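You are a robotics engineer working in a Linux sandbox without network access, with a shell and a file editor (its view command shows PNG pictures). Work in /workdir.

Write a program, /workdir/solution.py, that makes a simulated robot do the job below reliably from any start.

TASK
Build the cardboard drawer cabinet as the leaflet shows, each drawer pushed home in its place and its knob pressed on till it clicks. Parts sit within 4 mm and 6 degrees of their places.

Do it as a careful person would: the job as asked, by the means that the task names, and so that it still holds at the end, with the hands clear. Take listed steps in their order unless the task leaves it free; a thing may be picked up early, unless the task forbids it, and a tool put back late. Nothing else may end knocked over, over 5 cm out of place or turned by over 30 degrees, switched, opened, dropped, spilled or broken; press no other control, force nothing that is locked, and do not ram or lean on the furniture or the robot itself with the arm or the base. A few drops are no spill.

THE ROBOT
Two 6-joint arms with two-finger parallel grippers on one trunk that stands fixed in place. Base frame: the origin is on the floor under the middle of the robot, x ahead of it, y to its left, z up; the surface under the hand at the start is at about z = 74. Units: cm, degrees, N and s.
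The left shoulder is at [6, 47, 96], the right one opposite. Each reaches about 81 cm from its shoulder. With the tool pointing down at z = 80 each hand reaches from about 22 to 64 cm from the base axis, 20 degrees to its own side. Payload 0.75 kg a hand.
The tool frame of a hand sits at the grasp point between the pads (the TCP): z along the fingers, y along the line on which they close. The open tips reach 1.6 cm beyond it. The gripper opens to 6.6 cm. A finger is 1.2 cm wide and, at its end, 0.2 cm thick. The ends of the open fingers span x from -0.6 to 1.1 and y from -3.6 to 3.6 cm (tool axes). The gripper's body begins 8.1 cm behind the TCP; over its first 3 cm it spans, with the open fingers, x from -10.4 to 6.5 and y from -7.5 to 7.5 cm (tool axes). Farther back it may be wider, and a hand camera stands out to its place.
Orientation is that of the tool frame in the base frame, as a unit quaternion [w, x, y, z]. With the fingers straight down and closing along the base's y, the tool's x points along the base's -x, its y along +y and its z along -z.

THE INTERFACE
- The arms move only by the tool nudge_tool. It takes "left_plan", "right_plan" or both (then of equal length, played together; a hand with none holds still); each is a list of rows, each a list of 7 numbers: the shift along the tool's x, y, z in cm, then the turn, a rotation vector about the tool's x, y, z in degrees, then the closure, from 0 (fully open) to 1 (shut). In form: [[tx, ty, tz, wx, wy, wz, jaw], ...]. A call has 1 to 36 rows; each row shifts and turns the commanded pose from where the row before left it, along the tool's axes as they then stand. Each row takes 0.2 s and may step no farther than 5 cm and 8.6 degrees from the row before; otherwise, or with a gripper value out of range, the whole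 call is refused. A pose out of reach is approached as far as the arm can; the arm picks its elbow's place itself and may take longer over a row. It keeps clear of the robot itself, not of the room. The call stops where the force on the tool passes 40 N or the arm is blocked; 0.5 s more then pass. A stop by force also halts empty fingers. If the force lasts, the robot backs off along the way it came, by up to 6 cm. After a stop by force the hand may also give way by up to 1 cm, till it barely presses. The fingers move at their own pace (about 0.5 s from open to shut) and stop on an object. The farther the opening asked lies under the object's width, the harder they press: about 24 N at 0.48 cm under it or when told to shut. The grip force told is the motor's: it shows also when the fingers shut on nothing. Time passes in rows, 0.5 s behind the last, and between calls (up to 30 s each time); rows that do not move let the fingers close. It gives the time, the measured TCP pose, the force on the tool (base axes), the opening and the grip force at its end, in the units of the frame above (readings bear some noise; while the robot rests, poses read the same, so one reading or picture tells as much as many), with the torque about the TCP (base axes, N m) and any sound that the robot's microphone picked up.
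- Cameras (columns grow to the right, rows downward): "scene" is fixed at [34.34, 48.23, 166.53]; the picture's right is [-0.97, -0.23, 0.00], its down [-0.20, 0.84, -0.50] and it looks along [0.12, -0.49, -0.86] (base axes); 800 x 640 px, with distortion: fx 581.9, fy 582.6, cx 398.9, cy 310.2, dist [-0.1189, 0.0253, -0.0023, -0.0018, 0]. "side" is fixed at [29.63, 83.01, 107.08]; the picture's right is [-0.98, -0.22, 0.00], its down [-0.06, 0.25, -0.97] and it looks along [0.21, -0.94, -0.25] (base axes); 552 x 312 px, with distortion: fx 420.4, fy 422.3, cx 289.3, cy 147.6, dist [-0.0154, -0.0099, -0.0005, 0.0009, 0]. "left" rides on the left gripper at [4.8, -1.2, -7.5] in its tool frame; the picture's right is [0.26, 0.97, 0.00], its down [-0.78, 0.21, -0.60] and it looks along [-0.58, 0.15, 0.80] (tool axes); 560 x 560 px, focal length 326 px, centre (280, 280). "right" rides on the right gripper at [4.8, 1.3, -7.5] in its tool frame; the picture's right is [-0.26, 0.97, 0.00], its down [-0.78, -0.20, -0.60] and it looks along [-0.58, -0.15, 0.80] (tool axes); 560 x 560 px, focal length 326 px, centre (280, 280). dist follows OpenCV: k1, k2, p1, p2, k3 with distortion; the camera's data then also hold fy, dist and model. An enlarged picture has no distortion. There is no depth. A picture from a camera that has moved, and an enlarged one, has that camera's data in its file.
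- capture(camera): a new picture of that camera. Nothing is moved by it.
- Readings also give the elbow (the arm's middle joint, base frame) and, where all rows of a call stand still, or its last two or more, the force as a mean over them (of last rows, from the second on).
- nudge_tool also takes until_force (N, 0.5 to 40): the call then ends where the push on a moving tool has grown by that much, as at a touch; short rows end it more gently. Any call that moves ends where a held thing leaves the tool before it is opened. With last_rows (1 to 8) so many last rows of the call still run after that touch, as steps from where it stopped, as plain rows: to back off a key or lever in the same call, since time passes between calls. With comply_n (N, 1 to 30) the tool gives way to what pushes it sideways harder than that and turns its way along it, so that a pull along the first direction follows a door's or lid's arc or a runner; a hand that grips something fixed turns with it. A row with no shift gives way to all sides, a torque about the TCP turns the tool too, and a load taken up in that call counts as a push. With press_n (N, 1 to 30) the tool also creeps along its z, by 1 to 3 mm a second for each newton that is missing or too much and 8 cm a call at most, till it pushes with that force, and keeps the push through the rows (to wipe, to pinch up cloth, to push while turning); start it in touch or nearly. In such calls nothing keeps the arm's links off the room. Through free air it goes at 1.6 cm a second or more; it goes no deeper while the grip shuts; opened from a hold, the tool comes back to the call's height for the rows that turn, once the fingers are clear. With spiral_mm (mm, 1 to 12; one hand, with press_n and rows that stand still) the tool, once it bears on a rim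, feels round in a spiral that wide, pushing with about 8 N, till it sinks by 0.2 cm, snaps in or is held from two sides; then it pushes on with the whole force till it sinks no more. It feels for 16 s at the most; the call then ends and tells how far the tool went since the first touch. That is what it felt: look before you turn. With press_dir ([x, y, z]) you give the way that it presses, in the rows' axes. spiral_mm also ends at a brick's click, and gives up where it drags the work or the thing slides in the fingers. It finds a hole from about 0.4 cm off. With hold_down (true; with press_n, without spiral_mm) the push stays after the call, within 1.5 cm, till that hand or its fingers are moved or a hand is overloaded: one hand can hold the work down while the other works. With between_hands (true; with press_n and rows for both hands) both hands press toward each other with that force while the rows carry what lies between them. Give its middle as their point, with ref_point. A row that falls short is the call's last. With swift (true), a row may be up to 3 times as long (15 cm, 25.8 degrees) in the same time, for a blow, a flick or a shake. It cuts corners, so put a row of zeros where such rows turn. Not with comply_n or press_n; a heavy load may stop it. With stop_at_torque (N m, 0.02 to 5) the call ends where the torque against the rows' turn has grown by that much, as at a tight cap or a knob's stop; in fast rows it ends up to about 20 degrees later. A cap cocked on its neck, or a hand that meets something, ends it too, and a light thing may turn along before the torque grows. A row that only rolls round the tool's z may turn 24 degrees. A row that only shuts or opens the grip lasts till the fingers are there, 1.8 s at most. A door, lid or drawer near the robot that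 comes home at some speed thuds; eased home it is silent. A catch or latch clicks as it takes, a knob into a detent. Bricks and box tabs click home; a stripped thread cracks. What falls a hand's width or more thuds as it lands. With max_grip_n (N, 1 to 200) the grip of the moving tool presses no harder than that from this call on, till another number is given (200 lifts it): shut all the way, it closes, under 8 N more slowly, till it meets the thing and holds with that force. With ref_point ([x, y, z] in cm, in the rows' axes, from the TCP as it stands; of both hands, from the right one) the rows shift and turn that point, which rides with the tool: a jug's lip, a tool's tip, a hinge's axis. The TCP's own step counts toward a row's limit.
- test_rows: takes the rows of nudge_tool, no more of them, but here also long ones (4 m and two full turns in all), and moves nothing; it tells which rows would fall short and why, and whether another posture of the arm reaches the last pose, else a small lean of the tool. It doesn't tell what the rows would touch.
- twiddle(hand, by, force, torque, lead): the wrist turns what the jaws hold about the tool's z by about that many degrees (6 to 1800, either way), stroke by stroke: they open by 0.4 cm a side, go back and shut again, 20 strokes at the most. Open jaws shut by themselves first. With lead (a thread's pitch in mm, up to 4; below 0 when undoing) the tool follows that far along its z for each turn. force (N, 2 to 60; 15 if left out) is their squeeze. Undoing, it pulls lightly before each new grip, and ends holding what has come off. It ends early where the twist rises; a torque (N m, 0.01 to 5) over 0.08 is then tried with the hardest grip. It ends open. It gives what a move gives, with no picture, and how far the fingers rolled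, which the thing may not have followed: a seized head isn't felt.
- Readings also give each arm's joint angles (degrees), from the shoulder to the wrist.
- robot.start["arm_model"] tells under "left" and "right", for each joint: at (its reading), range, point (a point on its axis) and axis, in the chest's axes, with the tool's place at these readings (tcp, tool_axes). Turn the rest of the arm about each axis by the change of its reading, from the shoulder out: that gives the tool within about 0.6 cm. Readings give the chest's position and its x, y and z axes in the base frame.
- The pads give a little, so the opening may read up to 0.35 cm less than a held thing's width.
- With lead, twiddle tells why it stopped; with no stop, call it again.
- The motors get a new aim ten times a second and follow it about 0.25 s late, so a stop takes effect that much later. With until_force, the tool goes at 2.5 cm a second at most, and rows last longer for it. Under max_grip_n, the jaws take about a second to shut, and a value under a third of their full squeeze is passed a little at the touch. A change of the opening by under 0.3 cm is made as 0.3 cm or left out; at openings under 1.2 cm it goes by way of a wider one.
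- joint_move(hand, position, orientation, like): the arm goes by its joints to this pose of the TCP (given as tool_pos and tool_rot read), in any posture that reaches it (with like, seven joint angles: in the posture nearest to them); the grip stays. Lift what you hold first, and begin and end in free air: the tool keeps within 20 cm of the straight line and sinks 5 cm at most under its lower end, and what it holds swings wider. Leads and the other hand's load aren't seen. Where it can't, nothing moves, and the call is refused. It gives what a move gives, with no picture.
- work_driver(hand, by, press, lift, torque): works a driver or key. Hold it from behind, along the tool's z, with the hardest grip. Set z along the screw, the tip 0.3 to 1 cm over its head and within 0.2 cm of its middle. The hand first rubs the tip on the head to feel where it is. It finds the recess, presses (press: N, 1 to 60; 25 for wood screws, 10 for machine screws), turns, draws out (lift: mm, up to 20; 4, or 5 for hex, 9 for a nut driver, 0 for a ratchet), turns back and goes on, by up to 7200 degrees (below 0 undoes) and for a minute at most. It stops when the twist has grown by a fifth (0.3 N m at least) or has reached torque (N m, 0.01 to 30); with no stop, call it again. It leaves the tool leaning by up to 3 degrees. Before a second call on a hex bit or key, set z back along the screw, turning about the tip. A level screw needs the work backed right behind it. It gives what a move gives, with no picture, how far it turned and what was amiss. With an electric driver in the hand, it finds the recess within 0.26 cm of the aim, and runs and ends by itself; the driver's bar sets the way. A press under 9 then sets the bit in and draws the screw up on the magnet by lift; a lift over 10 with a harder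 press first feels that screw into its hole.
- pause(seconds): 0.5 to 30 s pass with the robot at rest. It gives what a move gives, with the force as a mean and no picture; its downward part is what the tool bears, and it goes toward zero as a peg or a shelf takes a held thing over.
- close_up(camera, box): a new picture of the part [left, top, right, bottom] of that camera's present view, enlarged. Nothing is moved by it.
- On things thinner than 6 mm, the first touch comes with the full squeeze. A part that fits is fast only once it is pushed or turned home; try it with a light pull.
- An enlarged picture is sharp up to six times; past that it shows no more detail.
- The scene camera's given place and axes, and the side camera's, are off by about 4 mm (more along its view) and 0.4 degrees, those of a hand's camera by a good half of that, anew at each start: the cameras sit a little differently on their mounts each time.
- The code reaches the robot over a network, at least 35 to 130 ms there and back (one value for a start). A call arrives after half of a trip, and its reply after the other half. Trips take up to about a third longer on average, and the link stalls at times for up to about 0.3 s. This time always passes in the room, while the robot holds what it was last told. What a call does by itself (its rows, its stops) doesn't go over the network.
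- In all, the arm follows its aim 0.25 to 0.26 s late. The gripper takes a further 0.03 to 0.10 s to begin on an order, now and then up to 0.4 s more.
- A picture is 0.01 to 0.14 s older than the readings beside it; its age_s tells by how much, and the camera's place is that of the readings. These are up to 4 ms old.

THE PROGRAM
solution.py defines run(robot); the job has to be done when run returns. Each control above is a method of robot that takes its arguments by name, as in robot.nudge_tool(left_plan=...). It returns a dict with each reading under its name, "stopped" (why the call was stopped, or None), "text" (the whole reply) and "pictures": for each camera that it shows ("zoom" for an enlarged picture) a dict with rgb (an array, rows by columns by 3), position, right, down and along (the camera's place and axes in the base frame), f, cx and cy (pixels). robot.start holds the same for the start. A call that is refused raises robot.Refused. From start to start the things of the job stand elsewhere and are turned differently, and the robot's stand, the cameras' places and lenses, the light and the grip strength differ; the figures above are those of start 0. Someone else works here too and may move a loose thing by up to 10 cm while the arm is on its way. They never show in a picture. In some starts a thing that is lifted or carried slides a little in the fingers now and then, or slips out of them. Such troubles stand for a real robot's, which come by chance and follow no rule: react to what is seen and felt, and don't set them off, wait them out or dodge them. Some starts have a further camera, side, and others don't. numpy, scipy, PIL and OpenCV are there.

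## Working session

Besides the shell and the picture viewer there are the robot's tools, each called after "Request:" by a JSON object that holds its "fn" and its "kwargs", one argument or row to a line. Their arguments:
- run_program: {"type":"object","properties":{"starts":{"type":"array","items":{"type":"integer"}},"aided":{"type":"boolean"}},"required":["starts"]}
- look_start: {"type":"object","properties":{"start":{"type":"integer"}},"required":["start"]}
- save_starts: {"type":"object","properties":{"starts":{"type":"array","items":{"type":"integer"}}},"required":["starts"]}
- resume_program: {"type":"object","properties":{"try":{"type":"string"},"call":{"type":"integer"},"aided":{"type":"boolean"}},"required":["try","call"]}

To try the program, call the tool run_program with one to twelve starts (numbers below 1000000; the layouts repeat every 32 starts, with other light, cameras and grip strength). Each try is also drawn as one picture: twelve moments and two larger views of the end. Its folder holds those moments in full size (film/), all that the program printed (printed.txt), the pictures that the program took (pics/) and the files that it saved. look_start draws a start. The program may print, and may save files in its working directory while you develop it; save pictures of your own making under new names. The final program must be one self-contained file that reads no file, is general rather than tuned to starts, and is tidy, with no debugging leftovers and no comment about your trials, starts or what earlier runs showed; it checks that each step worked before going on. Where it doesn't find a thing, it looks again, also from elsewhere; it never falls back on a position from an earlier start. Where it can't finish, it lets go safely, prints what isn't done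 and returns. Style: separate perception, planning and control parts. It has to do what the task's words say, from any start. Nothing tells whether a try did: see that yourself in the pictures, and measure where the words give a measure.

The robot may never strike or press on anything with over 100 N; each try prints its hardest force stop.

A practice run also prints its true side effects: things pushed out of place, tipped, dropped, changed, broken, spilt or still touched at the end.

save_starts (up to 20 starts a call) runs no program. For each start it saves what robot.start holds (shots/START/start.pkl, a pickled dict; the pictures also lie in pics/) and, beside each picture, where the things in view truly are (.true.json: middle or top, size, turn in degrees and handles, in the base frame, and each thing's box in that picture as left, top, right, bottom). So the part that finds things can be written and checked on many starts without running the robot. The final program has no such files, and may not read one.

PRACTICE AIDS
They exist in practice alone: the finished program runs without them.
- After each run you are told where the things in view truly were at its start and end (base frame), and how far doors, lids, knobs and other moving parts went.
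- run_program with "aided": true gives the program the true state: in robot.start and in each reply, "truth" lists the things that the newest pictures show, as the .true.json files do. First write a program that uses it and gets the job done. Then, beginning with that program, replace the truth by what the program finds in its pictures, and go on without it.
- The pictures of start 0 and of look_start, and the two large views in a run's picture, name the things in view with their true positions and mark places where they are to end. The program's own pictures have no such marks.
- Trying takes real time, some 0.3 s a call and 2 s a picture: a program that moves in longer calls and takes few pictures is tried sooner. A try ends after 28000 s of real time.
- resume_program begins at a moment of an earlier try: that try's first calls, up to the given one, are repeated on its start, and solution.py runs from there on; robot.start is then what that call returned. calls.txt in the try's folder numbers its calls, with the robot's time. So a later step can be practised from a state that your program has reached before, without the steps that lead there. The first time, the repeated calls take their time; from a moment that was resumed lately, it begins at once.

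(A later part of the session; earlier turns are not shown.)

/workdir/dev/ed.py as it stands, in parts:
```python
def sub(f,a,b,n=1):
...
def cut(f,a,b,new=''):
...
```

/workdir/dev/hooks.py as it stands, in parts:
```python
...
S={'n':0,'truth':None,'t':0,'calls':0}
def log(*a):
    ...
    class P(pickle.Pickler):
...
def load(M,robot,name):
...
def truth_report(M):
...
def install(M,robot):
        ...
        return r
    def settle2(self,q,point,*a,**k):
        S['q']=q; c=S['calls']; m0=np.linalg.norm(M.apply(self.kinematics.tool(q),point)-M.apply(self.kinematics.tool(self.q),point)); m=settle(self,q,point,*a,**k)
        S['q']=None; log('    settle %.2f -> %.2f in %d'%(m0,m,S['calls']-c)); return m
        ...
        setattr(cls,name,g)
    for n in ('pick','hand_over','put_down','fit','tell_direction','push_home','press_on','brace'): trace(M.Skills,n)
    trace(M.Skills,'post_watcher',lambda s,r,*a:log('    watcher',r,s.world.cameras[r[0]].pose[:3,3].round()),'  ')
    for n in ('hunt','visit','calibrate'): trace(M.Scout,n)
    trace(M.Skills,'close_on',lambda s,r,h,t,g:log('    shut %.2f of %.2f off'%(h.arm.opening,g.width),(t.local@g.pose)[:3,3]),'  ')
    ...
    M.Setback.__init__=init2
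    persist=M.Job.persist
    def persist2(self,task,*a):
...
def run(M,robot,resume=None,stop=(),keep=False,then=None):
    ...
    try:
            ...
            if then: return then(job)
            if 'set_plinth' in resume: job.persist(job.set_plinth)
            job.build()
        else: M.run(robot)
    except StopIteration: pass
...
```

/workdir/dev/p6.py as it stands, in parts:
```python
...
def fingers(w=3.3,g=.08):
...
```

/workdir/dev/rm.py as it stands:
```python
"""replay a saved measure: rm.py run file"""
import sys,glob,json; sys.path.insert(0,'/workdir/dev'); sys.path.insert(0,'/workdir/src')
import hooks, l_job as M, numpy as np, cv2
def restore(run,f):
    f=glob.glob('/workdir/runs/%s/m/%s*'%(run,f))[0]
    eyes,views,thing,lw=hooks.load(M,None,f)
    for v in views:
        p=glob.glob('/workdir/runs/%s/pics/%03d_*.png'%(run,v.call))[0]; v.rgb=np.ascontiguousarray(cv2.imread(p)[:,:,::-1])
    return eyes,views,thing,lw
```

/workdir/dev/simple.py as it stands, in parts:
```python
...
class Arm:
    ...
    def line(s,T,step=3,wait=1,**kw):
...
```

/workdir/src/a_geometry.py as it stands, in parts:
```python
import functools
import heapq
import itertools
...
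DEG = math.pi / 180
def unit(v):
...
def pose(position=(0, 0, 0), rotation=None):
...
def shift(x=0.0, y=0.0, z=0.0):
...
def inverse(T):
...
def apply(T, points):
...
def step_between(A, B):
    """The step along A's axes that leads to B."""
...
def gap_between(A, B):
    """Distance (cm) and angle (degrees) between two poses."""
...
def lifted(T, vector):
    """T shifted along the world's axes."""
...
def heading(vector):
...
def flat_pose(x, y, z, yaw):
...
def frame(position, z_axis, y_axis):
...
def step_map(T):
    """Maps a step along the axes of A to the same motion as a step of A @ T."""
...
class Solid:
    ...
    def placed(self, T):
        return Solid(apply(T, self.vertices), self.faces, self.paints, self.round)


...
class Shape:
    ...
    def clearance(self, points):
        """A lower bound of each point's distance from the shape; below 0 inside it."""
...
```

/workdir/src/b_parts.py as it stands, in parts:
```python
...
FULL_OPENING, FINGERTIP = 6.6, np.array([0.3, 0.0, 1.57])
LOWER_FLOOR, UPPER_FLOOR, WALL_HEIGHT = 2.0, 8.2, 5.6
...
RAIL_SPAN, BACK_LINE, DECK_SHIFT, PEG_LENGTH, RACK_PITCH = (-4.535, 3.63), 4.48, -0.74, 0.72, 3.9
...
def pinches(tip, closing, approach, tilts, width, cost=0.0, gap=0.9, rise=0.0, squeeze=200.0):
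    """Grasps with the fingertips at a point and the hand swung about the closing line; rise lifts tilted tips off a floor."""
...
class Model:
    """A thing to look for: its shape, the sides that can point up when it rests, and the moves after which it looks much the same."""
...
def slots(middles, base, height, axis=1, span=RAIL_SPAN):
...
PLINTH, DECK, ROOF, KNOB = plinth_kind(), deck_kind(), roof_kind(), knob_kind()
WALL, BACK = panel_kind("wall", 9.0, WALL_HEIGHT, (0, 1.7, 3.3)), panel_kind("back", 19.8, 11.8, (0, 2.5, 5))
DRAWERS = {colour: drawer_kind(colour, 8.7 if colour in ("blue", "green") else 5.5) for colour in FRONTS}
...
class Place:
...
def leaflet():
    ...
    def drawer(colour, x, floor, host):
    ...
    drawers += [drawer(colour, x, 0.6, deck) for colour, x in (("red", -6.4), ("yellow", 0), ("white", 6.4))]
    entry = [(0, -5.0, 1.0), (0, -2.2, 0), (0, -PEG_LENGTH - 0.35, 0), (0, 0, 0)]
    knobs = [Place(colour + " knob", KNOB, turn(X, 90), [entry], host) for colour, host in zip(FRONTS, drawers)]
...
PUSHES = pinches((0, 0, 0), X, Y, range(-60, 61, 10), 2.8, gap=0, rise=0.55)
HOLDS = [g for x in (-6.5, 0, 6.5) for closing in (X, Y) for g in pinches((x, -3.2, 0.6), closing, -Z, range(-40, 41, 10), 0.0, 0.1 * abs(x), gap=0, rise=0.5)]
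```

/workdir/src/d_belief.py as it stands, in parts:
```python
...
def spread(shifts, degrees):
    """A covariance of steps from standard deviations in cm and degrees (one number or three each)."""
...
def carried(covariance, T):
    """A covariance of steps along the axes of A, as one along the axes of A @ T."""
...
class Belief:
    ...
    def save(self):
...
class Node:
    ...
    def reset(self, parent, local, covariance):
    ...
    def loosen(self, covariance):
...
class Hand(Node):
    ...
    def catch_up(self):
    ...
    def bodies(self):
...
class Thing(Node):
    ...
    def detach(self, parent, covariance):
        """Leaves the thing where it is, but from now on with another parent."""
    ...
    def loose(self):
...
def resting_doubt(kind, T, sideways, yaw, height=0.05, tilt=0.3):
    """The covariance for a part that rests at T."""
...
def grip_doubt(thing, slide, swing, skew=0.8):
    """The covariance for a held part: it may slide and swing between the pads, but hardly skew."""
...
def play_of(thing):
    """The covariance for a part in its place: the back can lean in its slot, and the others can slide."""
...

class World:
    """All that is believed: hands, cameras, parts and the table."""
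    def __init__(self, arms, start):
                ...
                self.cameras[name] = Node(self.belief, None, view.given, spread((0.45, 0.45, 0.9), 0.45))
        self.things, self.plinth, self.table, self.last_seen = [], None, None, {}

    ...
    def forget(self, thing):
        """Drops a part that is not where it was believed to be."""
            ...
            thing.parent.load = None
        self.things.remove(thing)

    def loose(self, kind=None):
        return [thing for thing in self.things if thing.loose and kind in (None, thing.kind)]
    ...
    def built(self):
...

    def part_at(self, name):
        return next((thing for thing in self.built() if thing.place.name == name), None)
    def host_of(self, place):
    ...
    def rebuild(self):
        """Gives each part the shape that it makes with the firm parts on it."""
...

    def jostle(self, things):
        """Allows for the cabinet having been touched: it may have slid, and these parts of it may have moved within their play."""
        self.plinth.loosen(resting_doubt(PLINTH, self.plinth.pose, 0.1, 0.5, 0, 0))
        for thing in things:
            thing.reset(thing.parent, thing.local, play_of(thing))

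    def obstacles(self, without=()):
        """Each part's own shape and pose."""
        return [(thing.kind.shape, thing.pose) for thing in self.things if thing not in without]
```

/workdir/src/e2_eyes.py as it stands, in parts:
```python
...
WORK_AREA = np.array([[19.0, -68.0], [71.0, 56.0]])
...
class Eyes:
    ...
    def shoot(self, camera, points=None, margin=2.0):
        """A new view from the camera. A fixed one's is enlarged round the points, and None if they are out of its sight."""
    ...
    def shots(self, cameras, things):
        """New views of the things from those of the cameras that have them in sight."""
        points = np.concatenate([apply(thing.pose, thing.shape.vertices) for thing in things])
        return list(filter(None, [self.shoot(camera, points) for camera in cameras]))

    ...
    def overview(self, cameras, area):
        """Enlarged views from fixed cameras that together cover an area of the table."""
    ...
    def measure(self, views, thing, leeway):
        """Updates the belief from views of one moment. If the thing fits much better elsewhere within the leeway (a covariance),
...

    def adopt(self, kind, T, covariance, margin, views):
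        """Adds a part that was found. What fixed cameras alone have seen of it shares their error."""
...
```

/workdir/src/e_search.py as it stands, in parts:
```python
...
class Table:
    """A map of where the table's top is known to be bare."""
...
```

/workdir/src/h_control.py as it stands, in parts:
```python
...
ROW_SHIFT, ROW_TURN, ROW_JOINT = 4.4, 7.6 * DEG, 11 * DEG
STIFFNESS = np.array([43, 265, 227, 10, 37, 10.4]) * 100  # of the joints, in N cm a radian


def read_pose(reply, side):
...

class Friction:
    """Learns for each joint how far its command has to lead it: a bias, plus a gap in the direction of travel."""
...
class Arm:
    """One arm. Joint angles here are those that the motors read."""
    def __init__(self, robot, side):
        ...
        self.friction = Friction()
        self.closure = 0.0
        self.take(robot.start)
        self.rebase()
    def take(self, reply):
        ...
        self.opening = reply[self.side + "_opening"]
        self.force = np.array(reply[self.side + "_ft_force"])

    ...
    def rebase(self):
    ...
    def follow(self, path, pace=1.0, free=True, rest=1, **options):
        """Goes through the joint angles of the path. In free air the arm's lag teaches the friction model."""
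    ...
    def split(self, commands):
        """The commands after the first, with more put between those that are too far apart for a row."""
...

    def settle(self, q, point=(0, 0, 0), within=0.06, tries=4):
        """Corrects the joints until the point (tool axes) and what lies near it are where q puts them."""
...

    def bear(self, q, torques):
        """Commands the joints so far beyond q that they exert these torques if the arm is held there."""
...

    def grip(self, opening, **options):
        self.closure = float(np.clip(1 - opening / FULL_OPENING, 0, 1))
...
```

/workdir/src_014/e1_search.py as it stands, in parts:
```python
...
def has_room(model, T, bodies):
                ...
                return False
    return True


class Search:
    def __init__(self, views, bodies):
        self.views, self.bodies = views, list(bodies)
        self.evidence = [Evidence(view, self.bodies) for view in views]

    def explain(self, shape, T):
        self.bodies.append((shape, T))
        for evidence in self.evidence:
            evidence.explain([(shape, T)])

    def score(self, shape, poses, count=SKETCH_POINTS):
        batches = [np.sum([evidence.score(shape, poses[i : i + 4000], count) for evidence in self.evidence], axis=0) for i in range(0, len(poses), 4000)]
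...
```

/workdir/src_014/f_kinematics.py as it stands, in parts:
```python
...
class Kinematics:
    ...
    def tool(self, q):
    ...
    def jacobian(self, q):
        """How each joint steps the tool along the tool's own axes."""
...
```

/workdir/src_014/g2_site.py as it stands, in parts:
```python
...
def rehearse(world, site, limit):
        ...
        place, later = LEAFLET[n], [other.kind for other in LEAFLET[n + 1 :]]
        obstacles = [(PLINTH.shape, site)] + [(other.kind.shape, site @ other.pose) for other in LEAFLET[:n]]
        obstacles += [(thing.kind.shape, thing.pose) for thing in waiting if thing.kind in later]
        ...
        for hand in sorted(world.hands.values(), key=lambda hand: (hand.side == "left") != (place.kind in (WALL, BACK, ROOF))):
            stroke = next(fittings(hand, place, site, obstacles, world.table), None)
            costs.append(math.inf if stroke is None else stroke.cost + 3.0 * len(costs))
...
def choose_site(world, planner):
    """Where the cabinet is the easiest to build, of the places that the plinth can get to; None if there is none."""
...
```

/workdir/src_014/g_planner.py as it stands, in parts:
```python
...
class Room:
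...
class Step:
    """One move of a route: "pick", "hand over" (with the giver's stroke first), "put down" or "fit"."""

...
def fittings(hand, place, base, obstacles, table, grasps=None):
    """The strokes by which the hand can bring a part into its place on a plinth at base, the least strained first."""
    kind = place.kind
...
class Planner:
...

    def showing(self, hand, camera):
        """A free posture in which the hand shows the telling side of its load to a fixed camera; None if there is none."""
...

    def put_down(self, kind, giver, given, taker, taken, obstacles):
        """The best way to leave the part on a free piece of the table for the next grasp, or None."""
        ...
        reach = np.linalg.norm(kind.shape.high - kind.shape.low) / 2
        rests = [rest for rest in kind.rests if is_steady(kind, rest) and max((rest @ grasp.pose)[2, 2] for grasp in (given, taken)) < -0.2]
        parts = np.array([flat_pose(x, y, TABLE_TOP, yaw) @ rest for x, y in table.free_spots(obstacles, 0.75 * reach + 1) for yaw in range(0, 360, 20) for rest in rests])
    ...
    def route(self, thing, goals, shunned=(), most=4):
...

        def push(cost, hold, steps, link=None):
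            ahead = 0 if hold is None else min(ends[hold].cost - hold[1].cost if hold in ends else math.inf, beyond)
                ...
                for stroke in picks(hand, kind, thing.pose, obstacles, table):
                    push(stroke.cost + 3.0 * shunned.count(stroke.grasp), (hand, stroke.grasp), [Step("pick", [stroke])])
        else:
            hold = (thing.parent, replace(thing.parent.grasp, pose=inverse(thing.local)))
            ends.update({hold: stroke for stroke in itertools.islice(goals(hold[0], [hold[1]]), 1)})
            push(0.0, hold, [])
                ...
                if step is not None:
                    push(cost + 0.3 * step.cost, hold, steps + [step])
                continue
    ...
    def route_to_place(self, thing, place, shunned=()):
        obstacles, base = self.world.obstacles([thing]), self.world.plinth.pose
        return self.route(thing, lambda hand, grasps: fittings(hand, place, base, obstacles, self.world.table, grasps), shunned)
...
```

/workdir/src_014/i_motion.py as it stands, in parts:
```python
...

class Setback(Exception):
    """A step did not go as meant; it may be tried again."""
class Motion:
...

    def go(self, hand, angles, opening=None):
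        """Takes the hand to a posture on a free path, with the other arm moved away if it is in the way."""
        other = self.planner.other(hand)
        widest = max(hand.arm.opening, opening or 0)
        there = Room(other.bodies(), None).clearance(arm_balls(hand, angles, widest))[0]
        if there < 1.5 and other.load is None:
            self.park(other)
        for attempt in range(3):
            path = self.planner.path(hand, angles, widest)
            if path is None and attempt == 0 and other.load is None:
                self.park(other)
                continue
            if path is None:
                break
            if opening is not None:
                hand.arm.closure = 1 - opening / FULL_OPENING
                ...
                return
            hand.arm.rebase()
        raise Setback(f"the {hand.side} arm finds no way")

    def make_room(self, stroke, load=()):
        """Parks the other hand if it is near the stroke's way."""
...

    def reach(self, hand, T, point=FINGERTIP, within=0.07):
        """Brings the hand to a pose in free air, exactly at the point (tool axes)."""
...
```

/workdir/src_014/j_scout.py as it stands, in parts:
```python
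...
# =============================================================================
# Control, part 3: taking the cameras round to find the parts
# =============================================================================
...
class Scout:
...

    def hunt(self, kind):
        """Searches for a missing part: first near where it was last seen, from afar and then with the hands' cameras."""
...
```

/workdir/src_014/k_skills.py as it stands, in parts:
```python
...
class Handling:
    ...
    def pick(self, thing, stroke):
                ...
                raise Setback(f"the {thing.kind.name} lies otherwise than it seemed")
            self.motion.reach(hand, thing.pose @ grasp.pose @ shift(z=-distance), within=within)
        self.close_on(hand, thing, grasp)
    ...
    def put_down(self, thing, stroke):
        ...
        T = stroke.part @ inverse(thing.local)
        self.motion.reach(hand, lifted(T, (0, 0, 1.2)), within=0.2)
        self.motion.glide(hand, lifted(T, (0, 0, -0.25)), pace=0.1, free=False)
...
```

```bash
cd /workdir; cat > src/k2_fitting.py <<'E'
from k_skills import *  # dev

# =============================================================================
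# Control, part 5: fitting the parts into the cabinet
# =============================================================================

SHIFT_TOLERANCE, TURN_TOLERANCE = 0.36, 4.5
HOLDING_FORCE, PRESSING_FORCES = 27.0, (3, 6, 9, 12, 15, 18, 22)


class Insertion:
    """A held part on its way into its place. Points are shifts from that place, in its host's axes."""

    def __init__(self, thing, place, host, stroke, cameras):
        self.thing, self.place, self.host, self.stroke, self.cameras = thing, place, host, stroke, cameras
        self.hand = stroke.hand
        self.look, self.gate, self.release = np.array(stroke.entry[1:])
        self.way = np.rint(unit(self.release - self.gate))
        ahead = apply(stroke.part, thing.kind.points) @ self.way
        self.front = thing.kind.points[ahead > ahead.max() - 0.5].mean(0)

    @property
    def direction(self):
        return self.host.pose[:3, :3] @ self.way

    @property
    def gauge(self):
        """What counts when aiming: where the part's leading end is across the way."""
        return gauge(apply(self.thing.local, self.front), np.clip(0.7 * self.thing.shape.radius, 1.5, 6), self.direction @ self.hand.pose[:3, :3])

    def tool_at(self, point):
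        return self.host.pose @ pose(point) @ self.stroke.part @ inverse(self.thing.local)

    def short_of(self, point):
        """How far the part, or one end of it, is still short of the point."""
        points = self.thing.kind.points
        return np.max((apply(pose(point) @ self.stroke.part, points) - apply(inverse(self.host.pose) @ self.thing.pose, points)) @ self.way)


class Skills(Handling):
    def look_at_work(self, cameras, *things):
        """New views of the things, with the cabinet's frame measured in them."""
        world = self.world
        views = self.eyes.shots(cameras, things)
        found = [self.eyes.measure(views, world.plinth, shifting_leeway(world.plinth))]
        found += [self.eyes.measure(views, part, 4 * play_of(part)) for part in world.frame()]
        if found[0] is False and not any(found):
            world.plinth.misses += 1
            raise Setback("the cabinet is not where it was")
        return views

    def compare(self, hand, host, cameras, slide=0.04, swing=0.5):
        """Measures the held part and what it goes onto in the same pictures."""
        hand.load.loosen(grip_doubt(hand.load, slide, swing, 0.4 * swing))
        views = self.look_at_work(cameras, hand.load, host)
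        if host.kind in DRAWERS.values():
            self.eyes.measure(views, host, 4 * play_of(host))
        if not self.measure_load(hand, views):
            self.study_load(hand)

    def post_watcher(self, stroke, thing, T):
        """Brings the other hand to where it sees a part at T, at the stroke's end; returns the cameras to work with."""
        watcher = self.planner.other(stroke.hand)
        angles = self.planner.watching(watcher, stroke, thing, T)
        if angles is not None and (np.abs(angles - watcher.angles).max() < DEG or self.motion.try_to_go(watcher, angles, FULL_OPENING)):
            return [watcher.side, stroke.hand.side]
        self.motion.park(watcher)
        return [stroke.hand.side, *self.eyes.fixed]

    def line_up(self, thing, place, stroke):
        """Brings the part before its place, on a stroke for the way that it really lies in the fingers."""
        hand, world, host = stroke.hand, self.world, self.world.host_of(place)
        for _ in range(3):
            self.motion.go(hand, stroke.angles[0])
            cameras = self.post_watcher(stroke, thing, host.pose @ pose(stroke.entry[2]) @ stroke.part)
            self.compare(hand, host, cameras + self.eyes.fixed, 0.1, 1.2)
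            held = replace(hand.grasp, pose=inverse(thing.local))
            strokes = list(itertools.islice(fittings(hand, place, host.pose, world.obstacles([thing]), world.table, [held]), 12))
            if not strokes:
                break
            stroke = min(strokes, key=lambda stroke: stroke.cost + 3 * np.abs(stroke.angles[0] - hand.angles).max())
            distance, angle = gap_between(hand.pose, hand.arm.kinematics.tool(stroke.angles[0]))
            if distance < 2.5 and angle < 12:
                return Insertion(thing, place, host, stroke, cameras)
        raise Setback(f"the {thing.kind.name} does not go in as it is held")

    def aim(self, insertion, point, within=0.07):
        """Brings the part to a point in free air, and looks again as long as that takes more than a small correction."""
        hand = insertion.hand
        for _ in range(3):
            self.compare(hand, insertion.host, insertion.cameras)
            T, front = insertion.tool_at(point()), apply(insertion.thing.local, insertion.front)
            astray = np.linalg.norm(np.cross(apply(T, front) - apply(hand.pose, front), insertion.direction))
            self.motion.reach(hand, T, within, insertion.gauge)
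            if astray < 4 * within:
                break

    def advance(self, insertion, *points):
        """Moves the part on through the points, touching as it may, and measures where it has got to."""
        self.motion.glide(insertion.hand, *map(insertion.tool_at, points), pace=0.12, free=False)
        self.world.jostle([insertion.host])
        self.compare(insertion.hand, insertion.host, insertion.cameras + ["scene"], 0.12, 2.0)

    def lean_of_back(self):
        back = self.world.part_at("back")
        corners = apply(back.local, back.shape.vertices)
        return Y * (corners[corners[:, 2] > UPPER_FLOOR, 1].mean() - BACK_LINE)

    def lower(self, insertion):
        """Sets a panel into its slots. The roof first catches the back's top edge and then sets it upright."""
        kind, release = insertion.thing.kind, insertion.release
        self.aim(insertion, lambda: insertion.gate + (kind is ROOF and self.lean_of_back()))
        catch = [self.lean_of_back() + 0.25 * Z, 0.2 * Z] if kind is ROOF else []
        self.advance(insertion, *catch, release - 0.12 * Z)
        if 0.25 < insertion.short_of(release) < 0.9:
            self.advance(insertion, release - 0.45 * Z)
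        return insertion.short_of(release) < (0.45 if kind in (DECK, ROOF) else 0.65)

    def slide(self, insertion):
        """Guides a drawer between its rails, a little above the floor, and sets it down part of the way in."""
        self.aim(insertion, lambda: insertion.gate)
        entered, release = insertion.gate + (0, 2.1, -0.1), insertion.release
        self.advance(insertion, entered)
        if insertion.short_of(entered) > 0.6:
            return False
        self.advance(insertion, release + 0.25 * Z, release)
        return insertion.short_of(release) < 1.2

    def press(self, insertion):
        """Puts a knob on its peg and presses it till it clicks, while the other hand holds the cabinet down."""
        hand, gate = insertion.hand, insertion.gate
        self.aim(insertion, lambda: gate - 0.3 * Y)
        with self.holding_down(insertion):
            for _ in range(8):
                self.aim(insertion, lambda: gate, 0.04)
                self.advance(insertion, -0.25 * Y)
                if insertion.short_of(insertion.release) < PEG_LENGTH - 0.12:
                    with self.motion.pushing(hand, apply(insertion.thing.local, insertion.front)) as push:
                        if any(push(force * insertion.direction) and "click" in hand.arm.heard for force in PRESSING_FORCES):
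                            break
                self.motion.glide(hand, insertion.tool_at(gate - 0.2 * Y), pace=0.12, free=False)
            else:
                return False
            self.compare(hand, insertion.host, insertion.cameras, 0.12, 2.0)
            self.leave(insertion)
        return True

    @contextlib.contextmanager
    def holding_down(self, insertion):
        """Lets the other hand's shut fingers press on the front of the roof."""
        hand, roof = self.planner.other(insertion.hand), self.world.part_at("roof")
        stroke = self.planner.holding(hand, roof, insertion.stroke, insertion.thing.middle)
        if stroke is None or not self.motion.try_to_go(hand, stroke.angles[0], 0.0):
            raise Setback("the cabinet cannot be held down")
        self.look_at_work([hand.side], roof)
        T = roof.pose @ stroke.grasp.pose
        self.motion.glide(hand, lifted(T, 1.0 * Z))
        self.motion.glide(hand, lifted(T, -0.4 * Z), pace=0.1, free=False)
        insertion.cameras = [insertion.hand.side, hand.side, *self.eyes.fixed]
        try:
            with self.motion.pushing(hand, FINGERTIP) as push:
                if not all(push(-share * HOLDING_FORCE * Z) for share in (0.3, 0.65, 1.0)):
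                    raise Setback("the hand does not stay on the roof")
                self.world.jostle([insertion.host])
                yield
        finally:
            self.motion.glide(hand, lifted(hand.pose, 1.5 * Z), stroke.hand.arm.kinematics.tool(stroke.angles[0]), free=False)

    def leave(self, insertion):
        insertion.thing.detach(insertion.host, np.zeros((6, 6)))
        self.let_go(insertion.hand)
        self.back_off(insertion.hand)

    def fit(self, thing, place, stroke):
        insertion = self.line_up(thing, place, stroke)
        hand, look, gate = insertion.hand, insertion.look, insertion.gate
        insert = self.press if thing.kind is KNOB else self.slide if thing.kind in DRAWERS.values() else self.lower
        for _ in range(3):
            self.motion.glide(hand, insertion.tool_at(look), insertion.tool_at((look + gate) / 2))
            if insert(insertion):
                break
            way_out = insertion.short_of(insertion.release) + gate @ insertion.way - insertion.release @ insertion.way
            self.motion.glide(hand, lifted(hand.pose, (min(way_out, 0) - 0.5) * insertion.direction), pace=0.15, free=False)
        else:
            raise Setback(f"the {thing.kind.name} does not go in")
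        if hand.load is not None:
            self.leave(insertion)
        self.inspect(thing, place, insertion.stroke.part, insertion.cameras)

    def inspect(self, thing, place, T, cameras):
        """Measures a part that was let go in the cabinet. It counts as built if it lies at T, or is a drawer on its way there."""
        world, host, middle = self.world, self.world.host_of(place), pose(thing.shape.middle)
        is_drawer = thing.kind in DRAWERS.values()
        thing.place = None
        world.jostle([host])
        thing.reset(host, shift(y=((thing.local - T) @ middle)[1, 3]) @ T, carried(spread(0.12, 1.5), inverse(middle)))
        leeway = carried(spread(0.6, 7), inverse(middle))
        found = self.eyes.measure(self.look_at_work(cameras + self.eyes.fixed, thing, host), thing, leeway)
        off = ((thing.local - T) @ middle)[:3, 3]
        sliding = 5.0 if is_drawer else 0.7 if thing.kind in (BACK, ROOF) else 0.3 if thing.kind is WALL else 0.0
        seated = np.linalg.norm(off / (SHIFT_TOLERANCE + sliding * Y)) < 1 and gap_between(T, thing.local)[1] < TURN_TOLERANCE + 2 * (thing.kind is BACK)
        if thing.kind is not KNOB and not (found and seated):
            thing.detach(None, leeway / 9)
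            thing.misses = 0 if found else 1
            raise Setback(f"the {place.name} does not sit in its place")
        thing.place, thing.firm = place, thing.kind in (WALL, KNOB)
        if thing.firm:
            thing.reset(host, T, np.zeros((6, 6)))
        world.rebuild()

    def push_home(self, drawer):
        """Pushes a drawer's front, with a fingertip on either side of its peg, till it is home and no farther."""
        world, place, host, short = self.world, drawer.place, drawer.parent, max(-offset_of(drawer)[1], 0.6)
        pushing = replace(place, entries=[[(0, -short - 3.5, 1.0), (0, -short - 2, 0), (0, -short - 1, 0), (0, 0, 0)]])
        options = [next(fittings(hand, pushing, host.pose, world.obstacles([drawer]), world.table, PUSHES), None) for hand in world.hands.values()]
        stroke = min(filter(None, options), key=lambda stroke: stroke.cost + np.abs(stroke.angles[0] - stroke.hand.angles).max(), default=None)
        if stroke is None:
            raise Setback(f"no hand can push the {place.name} home")
        hand = stroke.hand

        def tool_at(point):
            return host.pose @ pose(point) @ place.pose @ stroke.grasp.pose

        def still_out():
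            if not self.eyes.measure(self.look_at_work(cameras, drawer, host), drawer, 4 * play_of(drawer)):
                raise Setback(f"the {place.name} is not to be seen")
            return -offset_of(drawer)[1]

        self.motion.go(hand, stroke.angles[0], stroke.grasp.opening)
        cameras = self.post_watcher(stroke, drawer, drawer.pose)
        for point in pushing.entries[0][1:3]:
            still_out()
            self.motion.reach(hand, tool_at(point), 0.12)
        T = tool_at(-0.55 * Y)
        for _ in range(5):
            self.motion.glide(hand, T, pace=0.12, free=False)
            touched = (inverse(host.pose) @ hand.pose @ inverse(stroke.grasp.pose) - place.pose)[1, 3]
            drawer.local = shift(y=max(min(touched, 0) - offset_of(drawer)[1], 0)) @ drawer.local
            world.jostle([drawer])
            left = still_out()
            if left < 0.13:
                break
            T = lifted(hand.pose, (left - 0.03) * host.pose[:3, 1])
        self.back_off(hand)
        self.inspect(drawer, place, place.pose, cameras)

    def straighten(self, roof):
        """Takes the roof by its handle and shifts it to its place, which also sets the back upright."""
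        world, place = self.world, roof.place
        handles = [grasp for grasp in ROOF.grasps if grasp.pose[2, 3] > 2]
        options = [next(picks(hand, ROOF, roof.pose, world.obstacles([roof]), world.table, handles), None) for hand in world.hands.values()]
        stroke = min(filter(None, options), key=lambda stroke: stroke.cost, default=None)
        if stroke is None:
            raise Setback("no hand can take the roof's handle")
        hand, grasp = stroke.hand, stroke.grasp
        self.motion.go(hand, stroke.angles[0], grasp.opening)
        cameras = self.post_watcher(stroke, roof, roof.pose)
        for distance in (2.5, 0.0):
            self.look_at_work(cameras, roof)
            self.motion.reach(hand, roof.pose @ grasp.pose @ shift(z=-distance), 0.12)
        self.close_on(hand, roof, grasp)
        roof.place = None
        insertion = Insertion(roof, place, world.plinth, replace(stroke, part=place.pose, entry=place.entries[0]), cameras)
        self.compare(hand, world.plinth, cameras, 0.1, 1.2)
        self.advance(insertion, insertion.release + 0.1 * Z, insertion.release)
        self.leave(insertion)
        self.inspect(roof, place, place.pose, cameras)
E
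cat > /tmp/e.py <<'E'
import sys; sys.path.insert(0,'/workdir/dev')
from ed import *
sub('a_geometry.py','import functools\n','import contextlib\nimport functools\n')
# parts
sub('b_parts.py','entry = [(0, -5.0, 1.0), (0, -2.2, 0), (0, -PEG_LENGTH - 0.35, 0), (0, 0, 0)]','entry = [(0, -5.0, 1.0), (0, -2.4, 0), (0, -PEG_LENGTH - 0.3, 0), (0, 0, 0)]')
sub('b_parts.py','HOLDS = [g for x in (-6.5, 0, 6.5) for closing in (X, Y) for g in pinches((x, -3.2, 0.6), closing, -Z, range(-40, 41, 10), 0.0, 0.1 * abs(x), gap=0, rise=0.5)]',
'''HOLDS = [g for x in (-6.4, -3.2, 0, 3.2, 6.4) for a in range(0, 180, 30) for g in pinches((x, -3.2, 0.6), direction(a), -Z, range(-40, 41, 20), 0.0, gap=0, rise=0.5)]''')
# belief
sub('d_belief.py','class World:','''def offset_of(thing):
    """How far a part's middle lies from its place."""
    return ((thing.local - thing.place.pose) @ pose(thing.shape.middle))[:3, 3]


class World:''')
sub('d_belief.py','    def part_at(self, name):','''    def frame(self):
        """The parts of the cabinet's frame that can move a little on the plinth."""
        return [thing for thing in self.built() if thing.kind in (BACK, DECK, ROOF)]

    def part_at(self, name):''')
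cut('d_belief.py','    def jostle(self, things):','    def obstacles','''    def jostle(self, things):
        """Allows for the cabinet having been touched: it may have slid, and its frame and these parts may have moved within their play."""
        self.plinth.loosen(resting_doubt(PLINTH, self.plinth.pose, 0.1, 0.5, 0, 0))
        for thing in self.built():
            if thing in self.frame() or thing in things:
                thing.reset(thing.parent, thing.local, play_of(thing))

''')
sub('e2_eyes.py','[self.shoot(camera, points) for camera in cameras]','[self.shoot(camera, points) for camera in dict.fromkeys(cameras)]')
# planner
sub('g_planner.py','into its place on a plinth at base,','into its place on a host at base,')
sub('g_planner.py','''        obstacles, base = self.world.obstacles([thing]), self.world.plinth.pose''','''        obstacles, base = self.world.obstacles([thing]), self.world.host_of(place).pose''')
sub('g_planner.py','    def showing(self, hand, camera):','''    def holding(self, hand, roof, stroke, point):
        """A stroke by which the hand can bear on the roof near a point while the other hand makes its stroke; None if there is none."""
        working = [body for q in stroke.angles for body in stroke.hand.arm.kinematics.bodies(q, stroke.grasp.opening)]
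        across = apply(inverse(roof.pose), point)[0]
        holds = [replace(hold, cost=hold.cost + 0.15 * abs(apply(hold.pose, FINGERTIP)[0] - 0.7 * across)) for hold in HOLDS]
        room = Room(working, None)
        options = picks(hand, ROOF, roof.pose, self.world.obstacles([roof]), self.world.table, holds)
        return next((option for option in options if room.clearance(arm_balls(hand, option.angles[:2], 0.0)).min() > 1.2), None)

    def showing(self, hand, camera):''')
sub('g_planner.py','''        def push(cost, hold, steps, link=None):''','''        def penalty(grasp):
            return 3.0 * shunned.count(grasp)

        def push(cost, hold, steps, link=None):''')
sub('g_planner.py','push(stroke.cost + 3.0 * shunned.count(stroke.grasp), (hand','push(stroke.cost + penalty(stroke.grasp), (hand')
sub('g_planner.py','ends.update({hold: stroke for stroke in itertools.islice(goals(hold[0], [hold[1]]), 1)})','ends.update({hold: replace(stroke, cost=stroke.cost + penalty(thing.parent.grasp)) for stroke in itertools.islice(goals(hold[0], [hold[1]]), 1)})')
sub('g_planner.py','push(cost + 0.3 * step.cost, hold, steps + [step])','push(cost + 0.3 * step.cost + penalty(hold[1]), hold, steps + [step])')
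sub('g2_site.py','site @ other.pose) for other','site @ other.host_pose @ other.pose) for other')
sub('g2_site.py','fittings(hand, place, site, obstacles','fittings(hand, place, site @ place.host_pose, obstacles')
# control
sub('h_control.py','class Friction:','''def gauge(point=FINGERTIP, span=6.0, along=(0, 0, 0)):
    """Weighs a step of the tool by how far it moves a point and what lies within the span round it; a shift along a direction counts less."""
    weights = np.diag([1, 1, 1, span, span, span])
    weights[:3, :3] -= 0.65 * np.outer(along, along)
    return weights @ step_map(shift(*point))


class Friction:''')
cut('h_control.py','    def settle(','    def bear','''    def settle(self, q, within, weights, tries=6):
        """Corrects the joints until the weighted miss is small enough; the longer that takes, the more is let pass."""
        for attempt in range(tries + 1):
            slopes = weights @ self.kinematics.jacobian(q)
            miss = np.linalg.norm(slopes @ (q - self.q))
            if miss < within * (1 + 0.3 * attempt) or attempt == tries:
                break
            matters = np.linalg.norm(slopes, axis=0) * np.abs(q - self.q) > 0.35 * miss
            if self.follow([np.where(matters, q, self.q)], rest=1)["stopped"]:
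                break
        return miss

''')
sub('h_control.py','''        self.force = np.array(reply[self.side + "_ft_force"])''','''        self.heard = " ".join(line for line in reply.get("text", "").splitlines() if line.startswith("heard"))''')
sub('i_motion.py','''    def go(self, hand, angles, opening=None):
        """Takes the hand to a posture on a free path, with the other arm moved away if it is in the way."""
        other = self.planner.other(hand)
        widest = max(hand.arm.opening, opening or 0)
        there = Room(other.bodies(), None).clearance(arm_balls(hand, angles, widest))[0]
        if there < 1.5 and other.load is None:
            self.park(other)
        for attempt in range(3):
            path = self.planner.path(hand, angles, widest)
            if path is None and attempt == 0 and other.load is None:
                self.park(other)
                continue
            if path is None:
                break
''','''    def try_to_go(self, hand, angles, opening=None):
        """Takes the hand to a posture on a free path; returns whether it got there."""
        for _ in range(3):
            path = self.planner.path(hand, angles, max(hand.arm.opening, opening or 0))
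            if path is None:
                break
''')
sub('i_motion.py','''                return
            hand.arm.rebase()
        raise Setback(f"the {hand.side} arm finds no way")
''','''                return True
            hand.arm.rebase()
        return False

    def go(self, hand, angles, opening=None):
        """The same, with the other arm moved away if it is in the way."""
        other = self.planner.other(hand)
        taken = Room(other.bodies(), None).clearance(arm_balls(hand, angles, max(hand.arm.opening, opening or 0)))[0] < 1.5
        if (taken and other.load is None) or not self.try_to_go(hand, angles, opening):
            if other.load is None:
                self.park(other)
            if not self.try_to_go(hand, angles, opening):
                raise Setback(f"the {hand.side} arm finds no way")
''')
cut('i_motion.py','    def reach(','    def grip','''    def reach(self, hand, T, within, weights=gauge()):
        """Brings the hand to a pose in free air, as exactly as the weights ask."""
        if np.linalg.norm(weights[:3] @ step_between(hand.pose, T)) > 0.4:
            self.glide(hand, T)
        hand.arm.settle(self.readings_along(hand, [T])[-1], within, weights)
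        self.watch(hand)

    @contextlib.contextmanager
    def pushing(self, hand, point):
        """For a hand whose point (tool axes) touches something: a function that pushes with a force and tells whether the hand stayed.
        The push is let off at the end."""
        arm, start = hand.arm, apply(hand.pose, point)

        def push(force):
            arm.bear(anchor, arm.torques_for(force, anchor + hand.parent.offsets, point))
            self.watch(hand, True)
            return not arm.stopped and np.linalg.norm(apply(hand.pose, point) - start) < 1.5

        anchor = arm.q
        try:
            yield push
        finally:
            arm.bear(arm.q, np.zeros(6))
            hand.catch_up()

''')
sub('h_control.py','    def bear(self, q, torques):','''    def torques_for(self, force, q, point):
        """The joints' torques for a force at a point of the tool. The waist is weak, so the force across the arm is kept within its means."""
        T = self.kinematics.tool(q)
        levers = (T[:3, :3] @ (step_map(shift(*point)) @ self.kinematics.jacobian(q))[:3]).T
        across = unit(levers[0])
        for share in np.linspace(0, 1, 21):
            torques = levers @ (force - share * (force @ across) * across)
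            if np.abs(torques / STIFFNESS).max() < MOST_LEAD:
                break
        return torques

    def bear(self, q, torques):''')
sub('h_control.py','a radian\n','a radian\nMOST_LEAD = 6 * DEG\n')
s=open('/workdir/src/k_skills.py').read().replace('within=within','within').replace('within=0.2','0.2'); open('/workdir/src/k_skills.py','w').write(s)
E
python /tmp/e.py; grep -h -m2 -B1 -A1 heard runs/014_start5/log.txt | cut -c1-200
```

```text
  close_on right yellow drawer  t=1010 call=717 real=2006
   t=1011 right   heard: crack
!! SETBACK the right hand shut to 3.2 cm on the yellow drawer t=1014 call=720
```

```bash
cd /workdir; cat > src/l_job.py <<'E'
from k2_fitting import *  # dev

# =============================================================================
# The job
# =============================================================================

ATTEMPTS, TOUCH_UPS = 14, 5


class Job:
    def __init__(self, robot):
        self.robot = robot
        world = self.world = World({side: Arm(robot, side) for side in ("left", "right")}, robot.start)
        world.table = Table()
        self.eyes, self.planner = Eyes(robot, world), Planner(world)
        self.motion = Motion(world, self.planner)
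        self.scout = Scout(world, self.eyes, self.planner, self.motion)
        self.skills = Skills(world, self.eyes, self.planner, self.motion, self.scout)
        self.shunned, self.tries = [], collections.Counter()
        self.surveyed, self.site, self.checked = False, None, False

    def survey(self):
        self.scout.survey(self.robot.start)
        self.surveyed = True

    def carry(self, thing, plan):
        """Follows the route that plan() gives, planned anew after each step, up to its last stroke, which it returns."""
        for _ in range(8):
            route = plan()
            if route is None:
                thing.misses += thing.loose
                raise Setback(f"there is no way to move the {thing.kind.name}")
            action, strokes = route[0].action, route[0].strokes
            if action == "fit":
                return strokes[0]
            with self.blaming(strokes[-1].grasp):
                if action == "pick":
                    self.skills.pick(thing, *strokes)
                elif action == "hand over":
                    self.skills.hand_over(thing, *strokes)
                else:
                    self.skills.put_down(thing, strokes[0])
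            if action == "pick" and not thing.certain:
                self.skills.tell_direction(strokes[0].hand)
        raise Setback(f"the {thing.kind.name} gets nowhere")

    @contextlib.contextmanager
    def blaming(self, grasp):
        """If what is done within fails, the grasp is less likely to be chosen again."""
        self.shunned.append(grasp)
        yield
        self.shunned.pop()

    def set_plinth(self):
        plinth = self.world.plinth
        site = choose_site(self.world, self.planner)
        if site is None:
            raise Setback("there is no room to build in")
        if not plinth.loose or gap_between(site, plinth.pose)[0] > 1e-3:
            self.skills.put_down(plinth, self.carry(plinth, lambda: self.planner.route_to_rest(plinth, site, self.shunned)))
        self.site = site

    def part_for(self, place):
        """The part that is in a hand already, else the nearest one that can be brought to the place."""
        world = self.world
        for hand in world.hands.values():
            if hand.load is not None and hand.load.kind is place.kind:
                return hand.load
            if hand.load is not None:
                self.skills.set_aside(hand)
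        if not world.loose(place.kind):
            self.scout.hunt(place.kind)
        parts = sorted(world.loose(place.kind), key=lambda thing: np.linalg.norm(thing.middle - world.plinth.middle))
        return next((thing for thing in parts[:-1] if self.planner.route_to_place(thing, place, self.shunned)), parts[-1])

    def fill(self, place):
        thing = self.part_for(place)
        stroke = self.carry(thing, lambda: self.planner.route_to_place(thing, place, self.shunned))
        with self.blaming(stroke.hand.grasp):
            self.skills.fit(thing, place, stroke)

    def check(self):
        self.skills.look_over()
        self.checked = True

    def steps_to_do(self):
        """What is still to be done as things now stand, the most pressing first: its name, how often to try, and the action."""
        world, steps = self.world, []
        if not self.surveyed:
            return [("find the parts", ATTEMPTS, self.survey)]
        if self.site is None or world.plinth is None or (not world.built() and gap_between(self.site, world.plinth.pose)[0] > 3):
            steps.append(("set out the plinth", ATTEMPTS, self.set_plinth))
        for thing in world.built():
            if thing.kind is ROOF and abs(offset_of(thing)[1]) > 0.24:
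                steps.append(("straighten the roof", 2 * TOUCH_UPS, functools.partial(self.skills.straighten, thing)))
            if thing.kind in DRAWERS.values() and offset_of(thing)[1] < -0.2:
                steps.append((f"push the {thing.place.name} home", TOUCH_UPS, functools.partial(self.skills.push_home, thing)))
        steps += [(f"fit the {place.name}", ATTEMPTS, functools.partial(self.fill, place)) for place in LEAFLET if world.part_at(place.name) is None]
        return steps + [("check the cabinet", ATTEMPTS, self.check)] * (not self.checked)

    def work(self):
        """Takes one step after the other. A touch-up that keeps failing is left; any other step that does ends the work."""
        while steps := [step for step in self.steps_to_do() if self.tries[step[0]] < step[1] or step[1] == ATTEMPTS]:
            name, limit, action = steps[0]
            if self.tries[name] == limit:
                break
            self.attempt(name, action)

    def attempt(self, name, action):
        self.tries[name] += 1
        self.checked = False
        try:
            if self.surveyed:
                self.scout.make_sure()
            action()
        except Setback as setback:
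            print(f"Could not {name} this time: {setback}")

    def wind_up(self):
        """Leaves the hands empty and clear, and says what is not done."""
        for hand in self.world.hands.values():
            with contextlib.suppress(Setback):
                if hand.load is not None:
                    self.skills.set_aside(hand)
            with contextlib.suppress(Setback):
                self.motion.park(hand)
        undone = [name for name, _, _ in self.steps_to_do()]
        print("Not done: " + ", ".join(undone) if undone else "The cabinet is built.")


def run(robot):
    job = Job(robot)
    job.work()
    job.wind_up()
E
cat > /tmp/e.py <<'E'
import sys; sys.path.insert(0,'/workdir/dev')
from ed import *
sub('a_geometry.py','import contextlib\n','import collections\nimport contextlib\n')
sub('h_control.py','''        self.heard = " ".join(line for line in reply.get("text", "").splitlines() if line.startswith("heard"))''','''        self.clicks += any(line.startswith("heard") and "click" in line for line in reply.get("text", "").splitlines())''')
sub('h_control.py','        self.closure = 0.0\n','        self.closure, self.clicks = 0.0, 0\n')
sub('i_motion.py','''            self.watch(hand, True)
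''','''            hand.loosen(STRAINED)
            self.watch(hand, True)
''')
sub('i_motion.py','''            hand.catch_up()

    def grip''','''            hand.loosen(9 * STRAINED)
            hand.catch_up()

    def grip''')
sub('i_motion.py','class Setback','STRAINED = spread(0.08, 0.25)\n\n\nclass Setback')
sub('i_motion.py','\n\n\nSTRAINED','\n\nSTRAINED')
sub('k2_fitting.py','''        hand, gate = insertion.hand, insertion.gate
        self.aim(insertion, lambda: gate - 0.3 * Y)
''','''        hand, gate, clicks = insertion.hand, insertion.gate, insertion.hand.arm.clicks
        self.aim(insertion, lambda: gate - 0.3 * Y)
''')
cut('k2_fitting.py','''                if insertion.short_of(insertion.release) < PEG''','''                self.motion.glide(hand, insertion.tool_at(gate - 0.2''','''                if hand.arm.clicks == clicks and insertion.short_of(insertion.release) < PEG_LENGTH - 0.12:
                    with self.motion.pushing(hand, apply(insertion.thing.local, insertion.front)) as push:
                        for force in PRESSING_FORCES:
                            if not push(force * insertion.direction) or hand.arm.clicks > clicks:
                                break
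                if hand.arm.clicks > clicks:
                    break
''')
s=open('/workdir/src/k2_fitting.py').read()+'''
    def look_over(self):
        """Measures the frame and the drawers once more, from afar and from the front."""
        world, plinth = self.world, self.world.plinth
        drawers = [thing for thing in world.built() if thing.kind in DRAWERS.values()]
        self.scout.clear_view()
        world.jostle(drawers)
        for hand in world.hands.values():
            toward = heading(-plinth.pose[:3, 1]) + (-50 if hand.side == "left" else 50)
            angles = self.planner.viewpoint(hand, apply(plinth.pose, (0, -3, 8)), 28, (toward - 15, toward, toward + 15), (30, 40, 50))
            cameras = [hand.side] if angles is not None and self.motion.try_to_go(hand, angles) else []
            views = self.look_at_work(cameras + self.eyes.fixed, plinth, *world.frame())
            for drawer in drawers:
                self.eyes.measure(views, drawer, 9 * play_of(drawer))
            self.motion.park(hand)
'''
open('/workdir/src/k2_fitting.py','w').write(s)
s=open('/workdir/src/k_skills.py').read()+'''
    def set_aside(self, hand):
        """Puts what the hand holds on a free piece of the table, if need be on its edge."""
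        thing, obstacles = hand.load, self.world.obstacles([hand.load])
        held = replace(hand.grasp, pose=inverse(thing.local))
        for steady in (True, False):
            step = self.planner.put_down(thing.kind, hand, held, hand, held, obstacles, steady)
            if step is not None:
                return self.put_down(thing, step.strokes[0])
        raise Setback(f"there is nowhere to put the {thing.kind.name}")
'''
open('/workdir/src/k_skills.py','w').write(s)
sub('g_planner.py','def put_down(self, kind, giver, given, taker, taken, obstacles):','def put_down(self, kind, giver, given, taker, taken, obstacles, steady=True):')
sub('g_planner.py','if is_steady(kind, rest) and max((rest @','if (is_steady(kind, rest) or not steady) and max((rest @')
sub('d_belief.py','self.things, self.plinth, self.table, self.last_seen = [], None, None, {}','self.things, self.plinth, self.table = [], None, None\n        self.last_seen, self.lost = {}, []')
sub('d_belief.py','''        self.things.remove(thing)
''','''        self.things.remove(thing)
        self.lost.append(thing.kind)
''')
sub('j_scout.py','    def hunt(self, kind):','''    def make_sure(self):
        """Takes another look at parts that were not where they were believed to be, and searches for those that are gone."""
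        world = self.world
        if world.plinth.misses and world.plinth.loose:
            self.find_cabinet()
        for thing in world.loose():
            if thing.misses and thing is not world.plinth:
                self.visit(thing.middle)
                if thing.misses > 1:
                    world.forget(thing)
        while world.lost:
            self.hunt(world.lost.pop())

    def find_cabinet(self):
        plinth = self.world.plinth
        self.clear_view()
        area = np.clip(plinth.middle[:2] + [[-24], [24]], *WORK_AREA)
        self.eyes.find_cabinet(self.eyes.overview(["scene"], area), area)
        self.review(self.eyes.shots(self.eyes.fixed, [plinth]), [plinth])
        self.visit(plinth.middle)
        if plinth.misses:
            raise Setback("the cabinet is nowhere to be seen")

    def hunt(self, kind):''')
sub('e2_eyes.py','    def adopt(self','''    def find_cabinet(self, views, area):
        """Searches the views for the plinth with all that is built on it; it is taken not to have been turned round."""
        plinth = self.world.plinth
        parts = [plinth, *self.world.built()]
        model = Model("cabinet", [solid.placed(inverse(plinth.pose) @ part.pose) for part in parts for solid in part.kind.shape.solids], [Z])
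        find = Search(views, self.world.obstacles(parts)).find(model, *area)
        if find is not None:
            across = find.pose[:3, 0] * np.sign(find.pose[:3, 0] @ plinth.pose[:3, 0])
            T = flat_pose(*find.pose[:2, 3], TABLE_TOP, heading(across))
            plinth.reset(None, T, resting_doubt(PLINTH, T, 0.6, 2.0))

    def adopt(self''')
# hooks
cut('/workdir/dev/hooks.py','    persist=M.Job.persist','    return S\n','''    attempt=M.Job.attempt
    def attempt2(self,name,action):
        short=name.replace('fit the ','').replace(' the ',' ')
        if short in S.get('stop',()): raise StopIteration
        log('==',short,'t=%.0f call=%d real=%.0f'%(S['t'],S['calls'],time.time()-S['t0']))
        save(M,robot,(self,S['calls'],S['n']),'ck_%s_%d.pkl'%(short.replace(' ','_'),S['calls']))
        try: return attempt(self,name,action)
        finally:
            truth_report(M); log('  BELIEF',' '.join('%s%s'%(t.place.name.replace(' drawer',''),M.offset_of(t)) for t in self.world.built() if not t.firm))
    M.Job.attempt=attempt2
    bear=M.Arm.bear
    def bear2(self,q,tq):
        r=bear(self,q,tq); log('    bear',self.side,'lead',(tq/M.STIFFNESS/M.DEG).round(1),'moved',M.apply(self.read,M.FINGERTIP)-M.apply(self.kinematics.tool(q),M.FINGERTIP),'turned',(M.step_between(self.kinematics.tool(q),self.read)[3:]/M.DEG).round(1),'F',r[self.side+'_ft_force']); return r
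    M.Arm.bear=bear2
    advance=M.Skills.advance
    def advance2(self,ins,*p):
        log('   advance from',(M.inverse(ins.host.pose)@ins.thing.pose-ins.stroke.part)@np.append(ins.front,1),'call=%d'%S['calls']); advance(self,ins,*p)
        log('   advanced to',(M.inverse(ins.host.pose)@ins.thing.pose-ins.stroke.part)@np.append(ins.front,1),'turn',(M.step_between(ins.stroke.part,M.inverse(ins.host.pose)@ins.thing.pose)[3:]/M.DEG).round(1),'short %.2f'%ins.short_of(ins.release))
    M.Skills.advance=advance2
''')
cut('/workdir/dev/hooks.py',"            if 'set_plinth' in resume","        else: M.run","            job.work(); job.wind_up()\n")
sub('/workdir/dev/hooks.py',"def settle2(self,q,point,*a,**k):","def settle2(self,q,within,W,*a,**k):")
sub('/workdir/dev/hooks.py',"m0=np.linalg.norm(M.apply(self.kinematics.tool(q),point)-M.apply(self.kinematics.tool(self.q),point)); m=settle(self,q,point,*a,**k)","m0=np.linalg.norm(W@self.kinematics.jacobian(q)@(q-self.q)); m=settle(self,q,within,W,*a,**k)")
sub('/workdir/dev/hooks.py',"'push_home','press_on','brace')","'push_home','straighten','holding_down','set_aside')")
sub('/workdir/dev/hooks.py',"('hunt','visit','calibrate')","('hunt','visit','calibrate','find_cabinet')")
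open('/workdir/dev/rm.py','w').write('''"""replay a saved measure: rm.py run file"""
import sys,glob,json; sys.path.insert(0,'/workdir/dev'); sys.path.insert(0,'/workdir/src')
import hooks, l_job as M, numpy as np, cv2
def pics(run): return [p for p in sorted(glob.glob('/workdir/runs/%s/pics/*.png'%run),key=lambda p:int(p.split('/')[-1].split('_')[0])) if '/000_' not in p]
def restore(run,f,first=1):
    f=glob.glob('/workdir/runs/%s/m/%s*'%(run,f))[0]
    eyes,views,thing,lw=hooks.load(M,None,f); P=pics(run)
    for v in views: v.rgb=np.ascontiguousarray(cv2.imread(P[v.n-first])[:,:,::-1])
    return eyes,views,thing,lw
''')
E
python /tmp/e.py; sed -n '/def survey/,/def clear_view/p' src/j_scout.py | head -5; cat dev/surv.py | head -30
```

```text
    def survey(self, start):
        """Finds the parts, and learns on them how the arms and cameras truly stand."""
        world, eyes = self.world, self.eyes
        for side in world.hands:
            eyes.check_fingers(eyes.restamp(View(start["pictures"][side], side, eyes.gains[side])))
"""survey data loader"""
import sys,pickle,glob,time
sys.path.insert(0,'/workdir/src'); sys.path.insert(0,'/workdir')
from fake import *
def load(d):
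    D=pickle.load(open(d+'/out.pkl','rb')); st=D['start']
    kin={h:Kinematics(h,st) for h in('left','right')}
    views=[]
    for e in D['views']:
        v=View(e['pic'],e['camera'],e['gains']); v.pose=e['final']; v.tag=e['tag']; v.early=e['pose']; v.pic=e['pic']
        v.arms=[b for s,q in e['arms'] for b in kin[s].bodies(q,6.6)[:1 if s==e['camera'] else 4]]
        views.append(v)
    return views,D['truth'],st
RUNS=sorted(glob.glob('/workdir/runs/012_*'))
```

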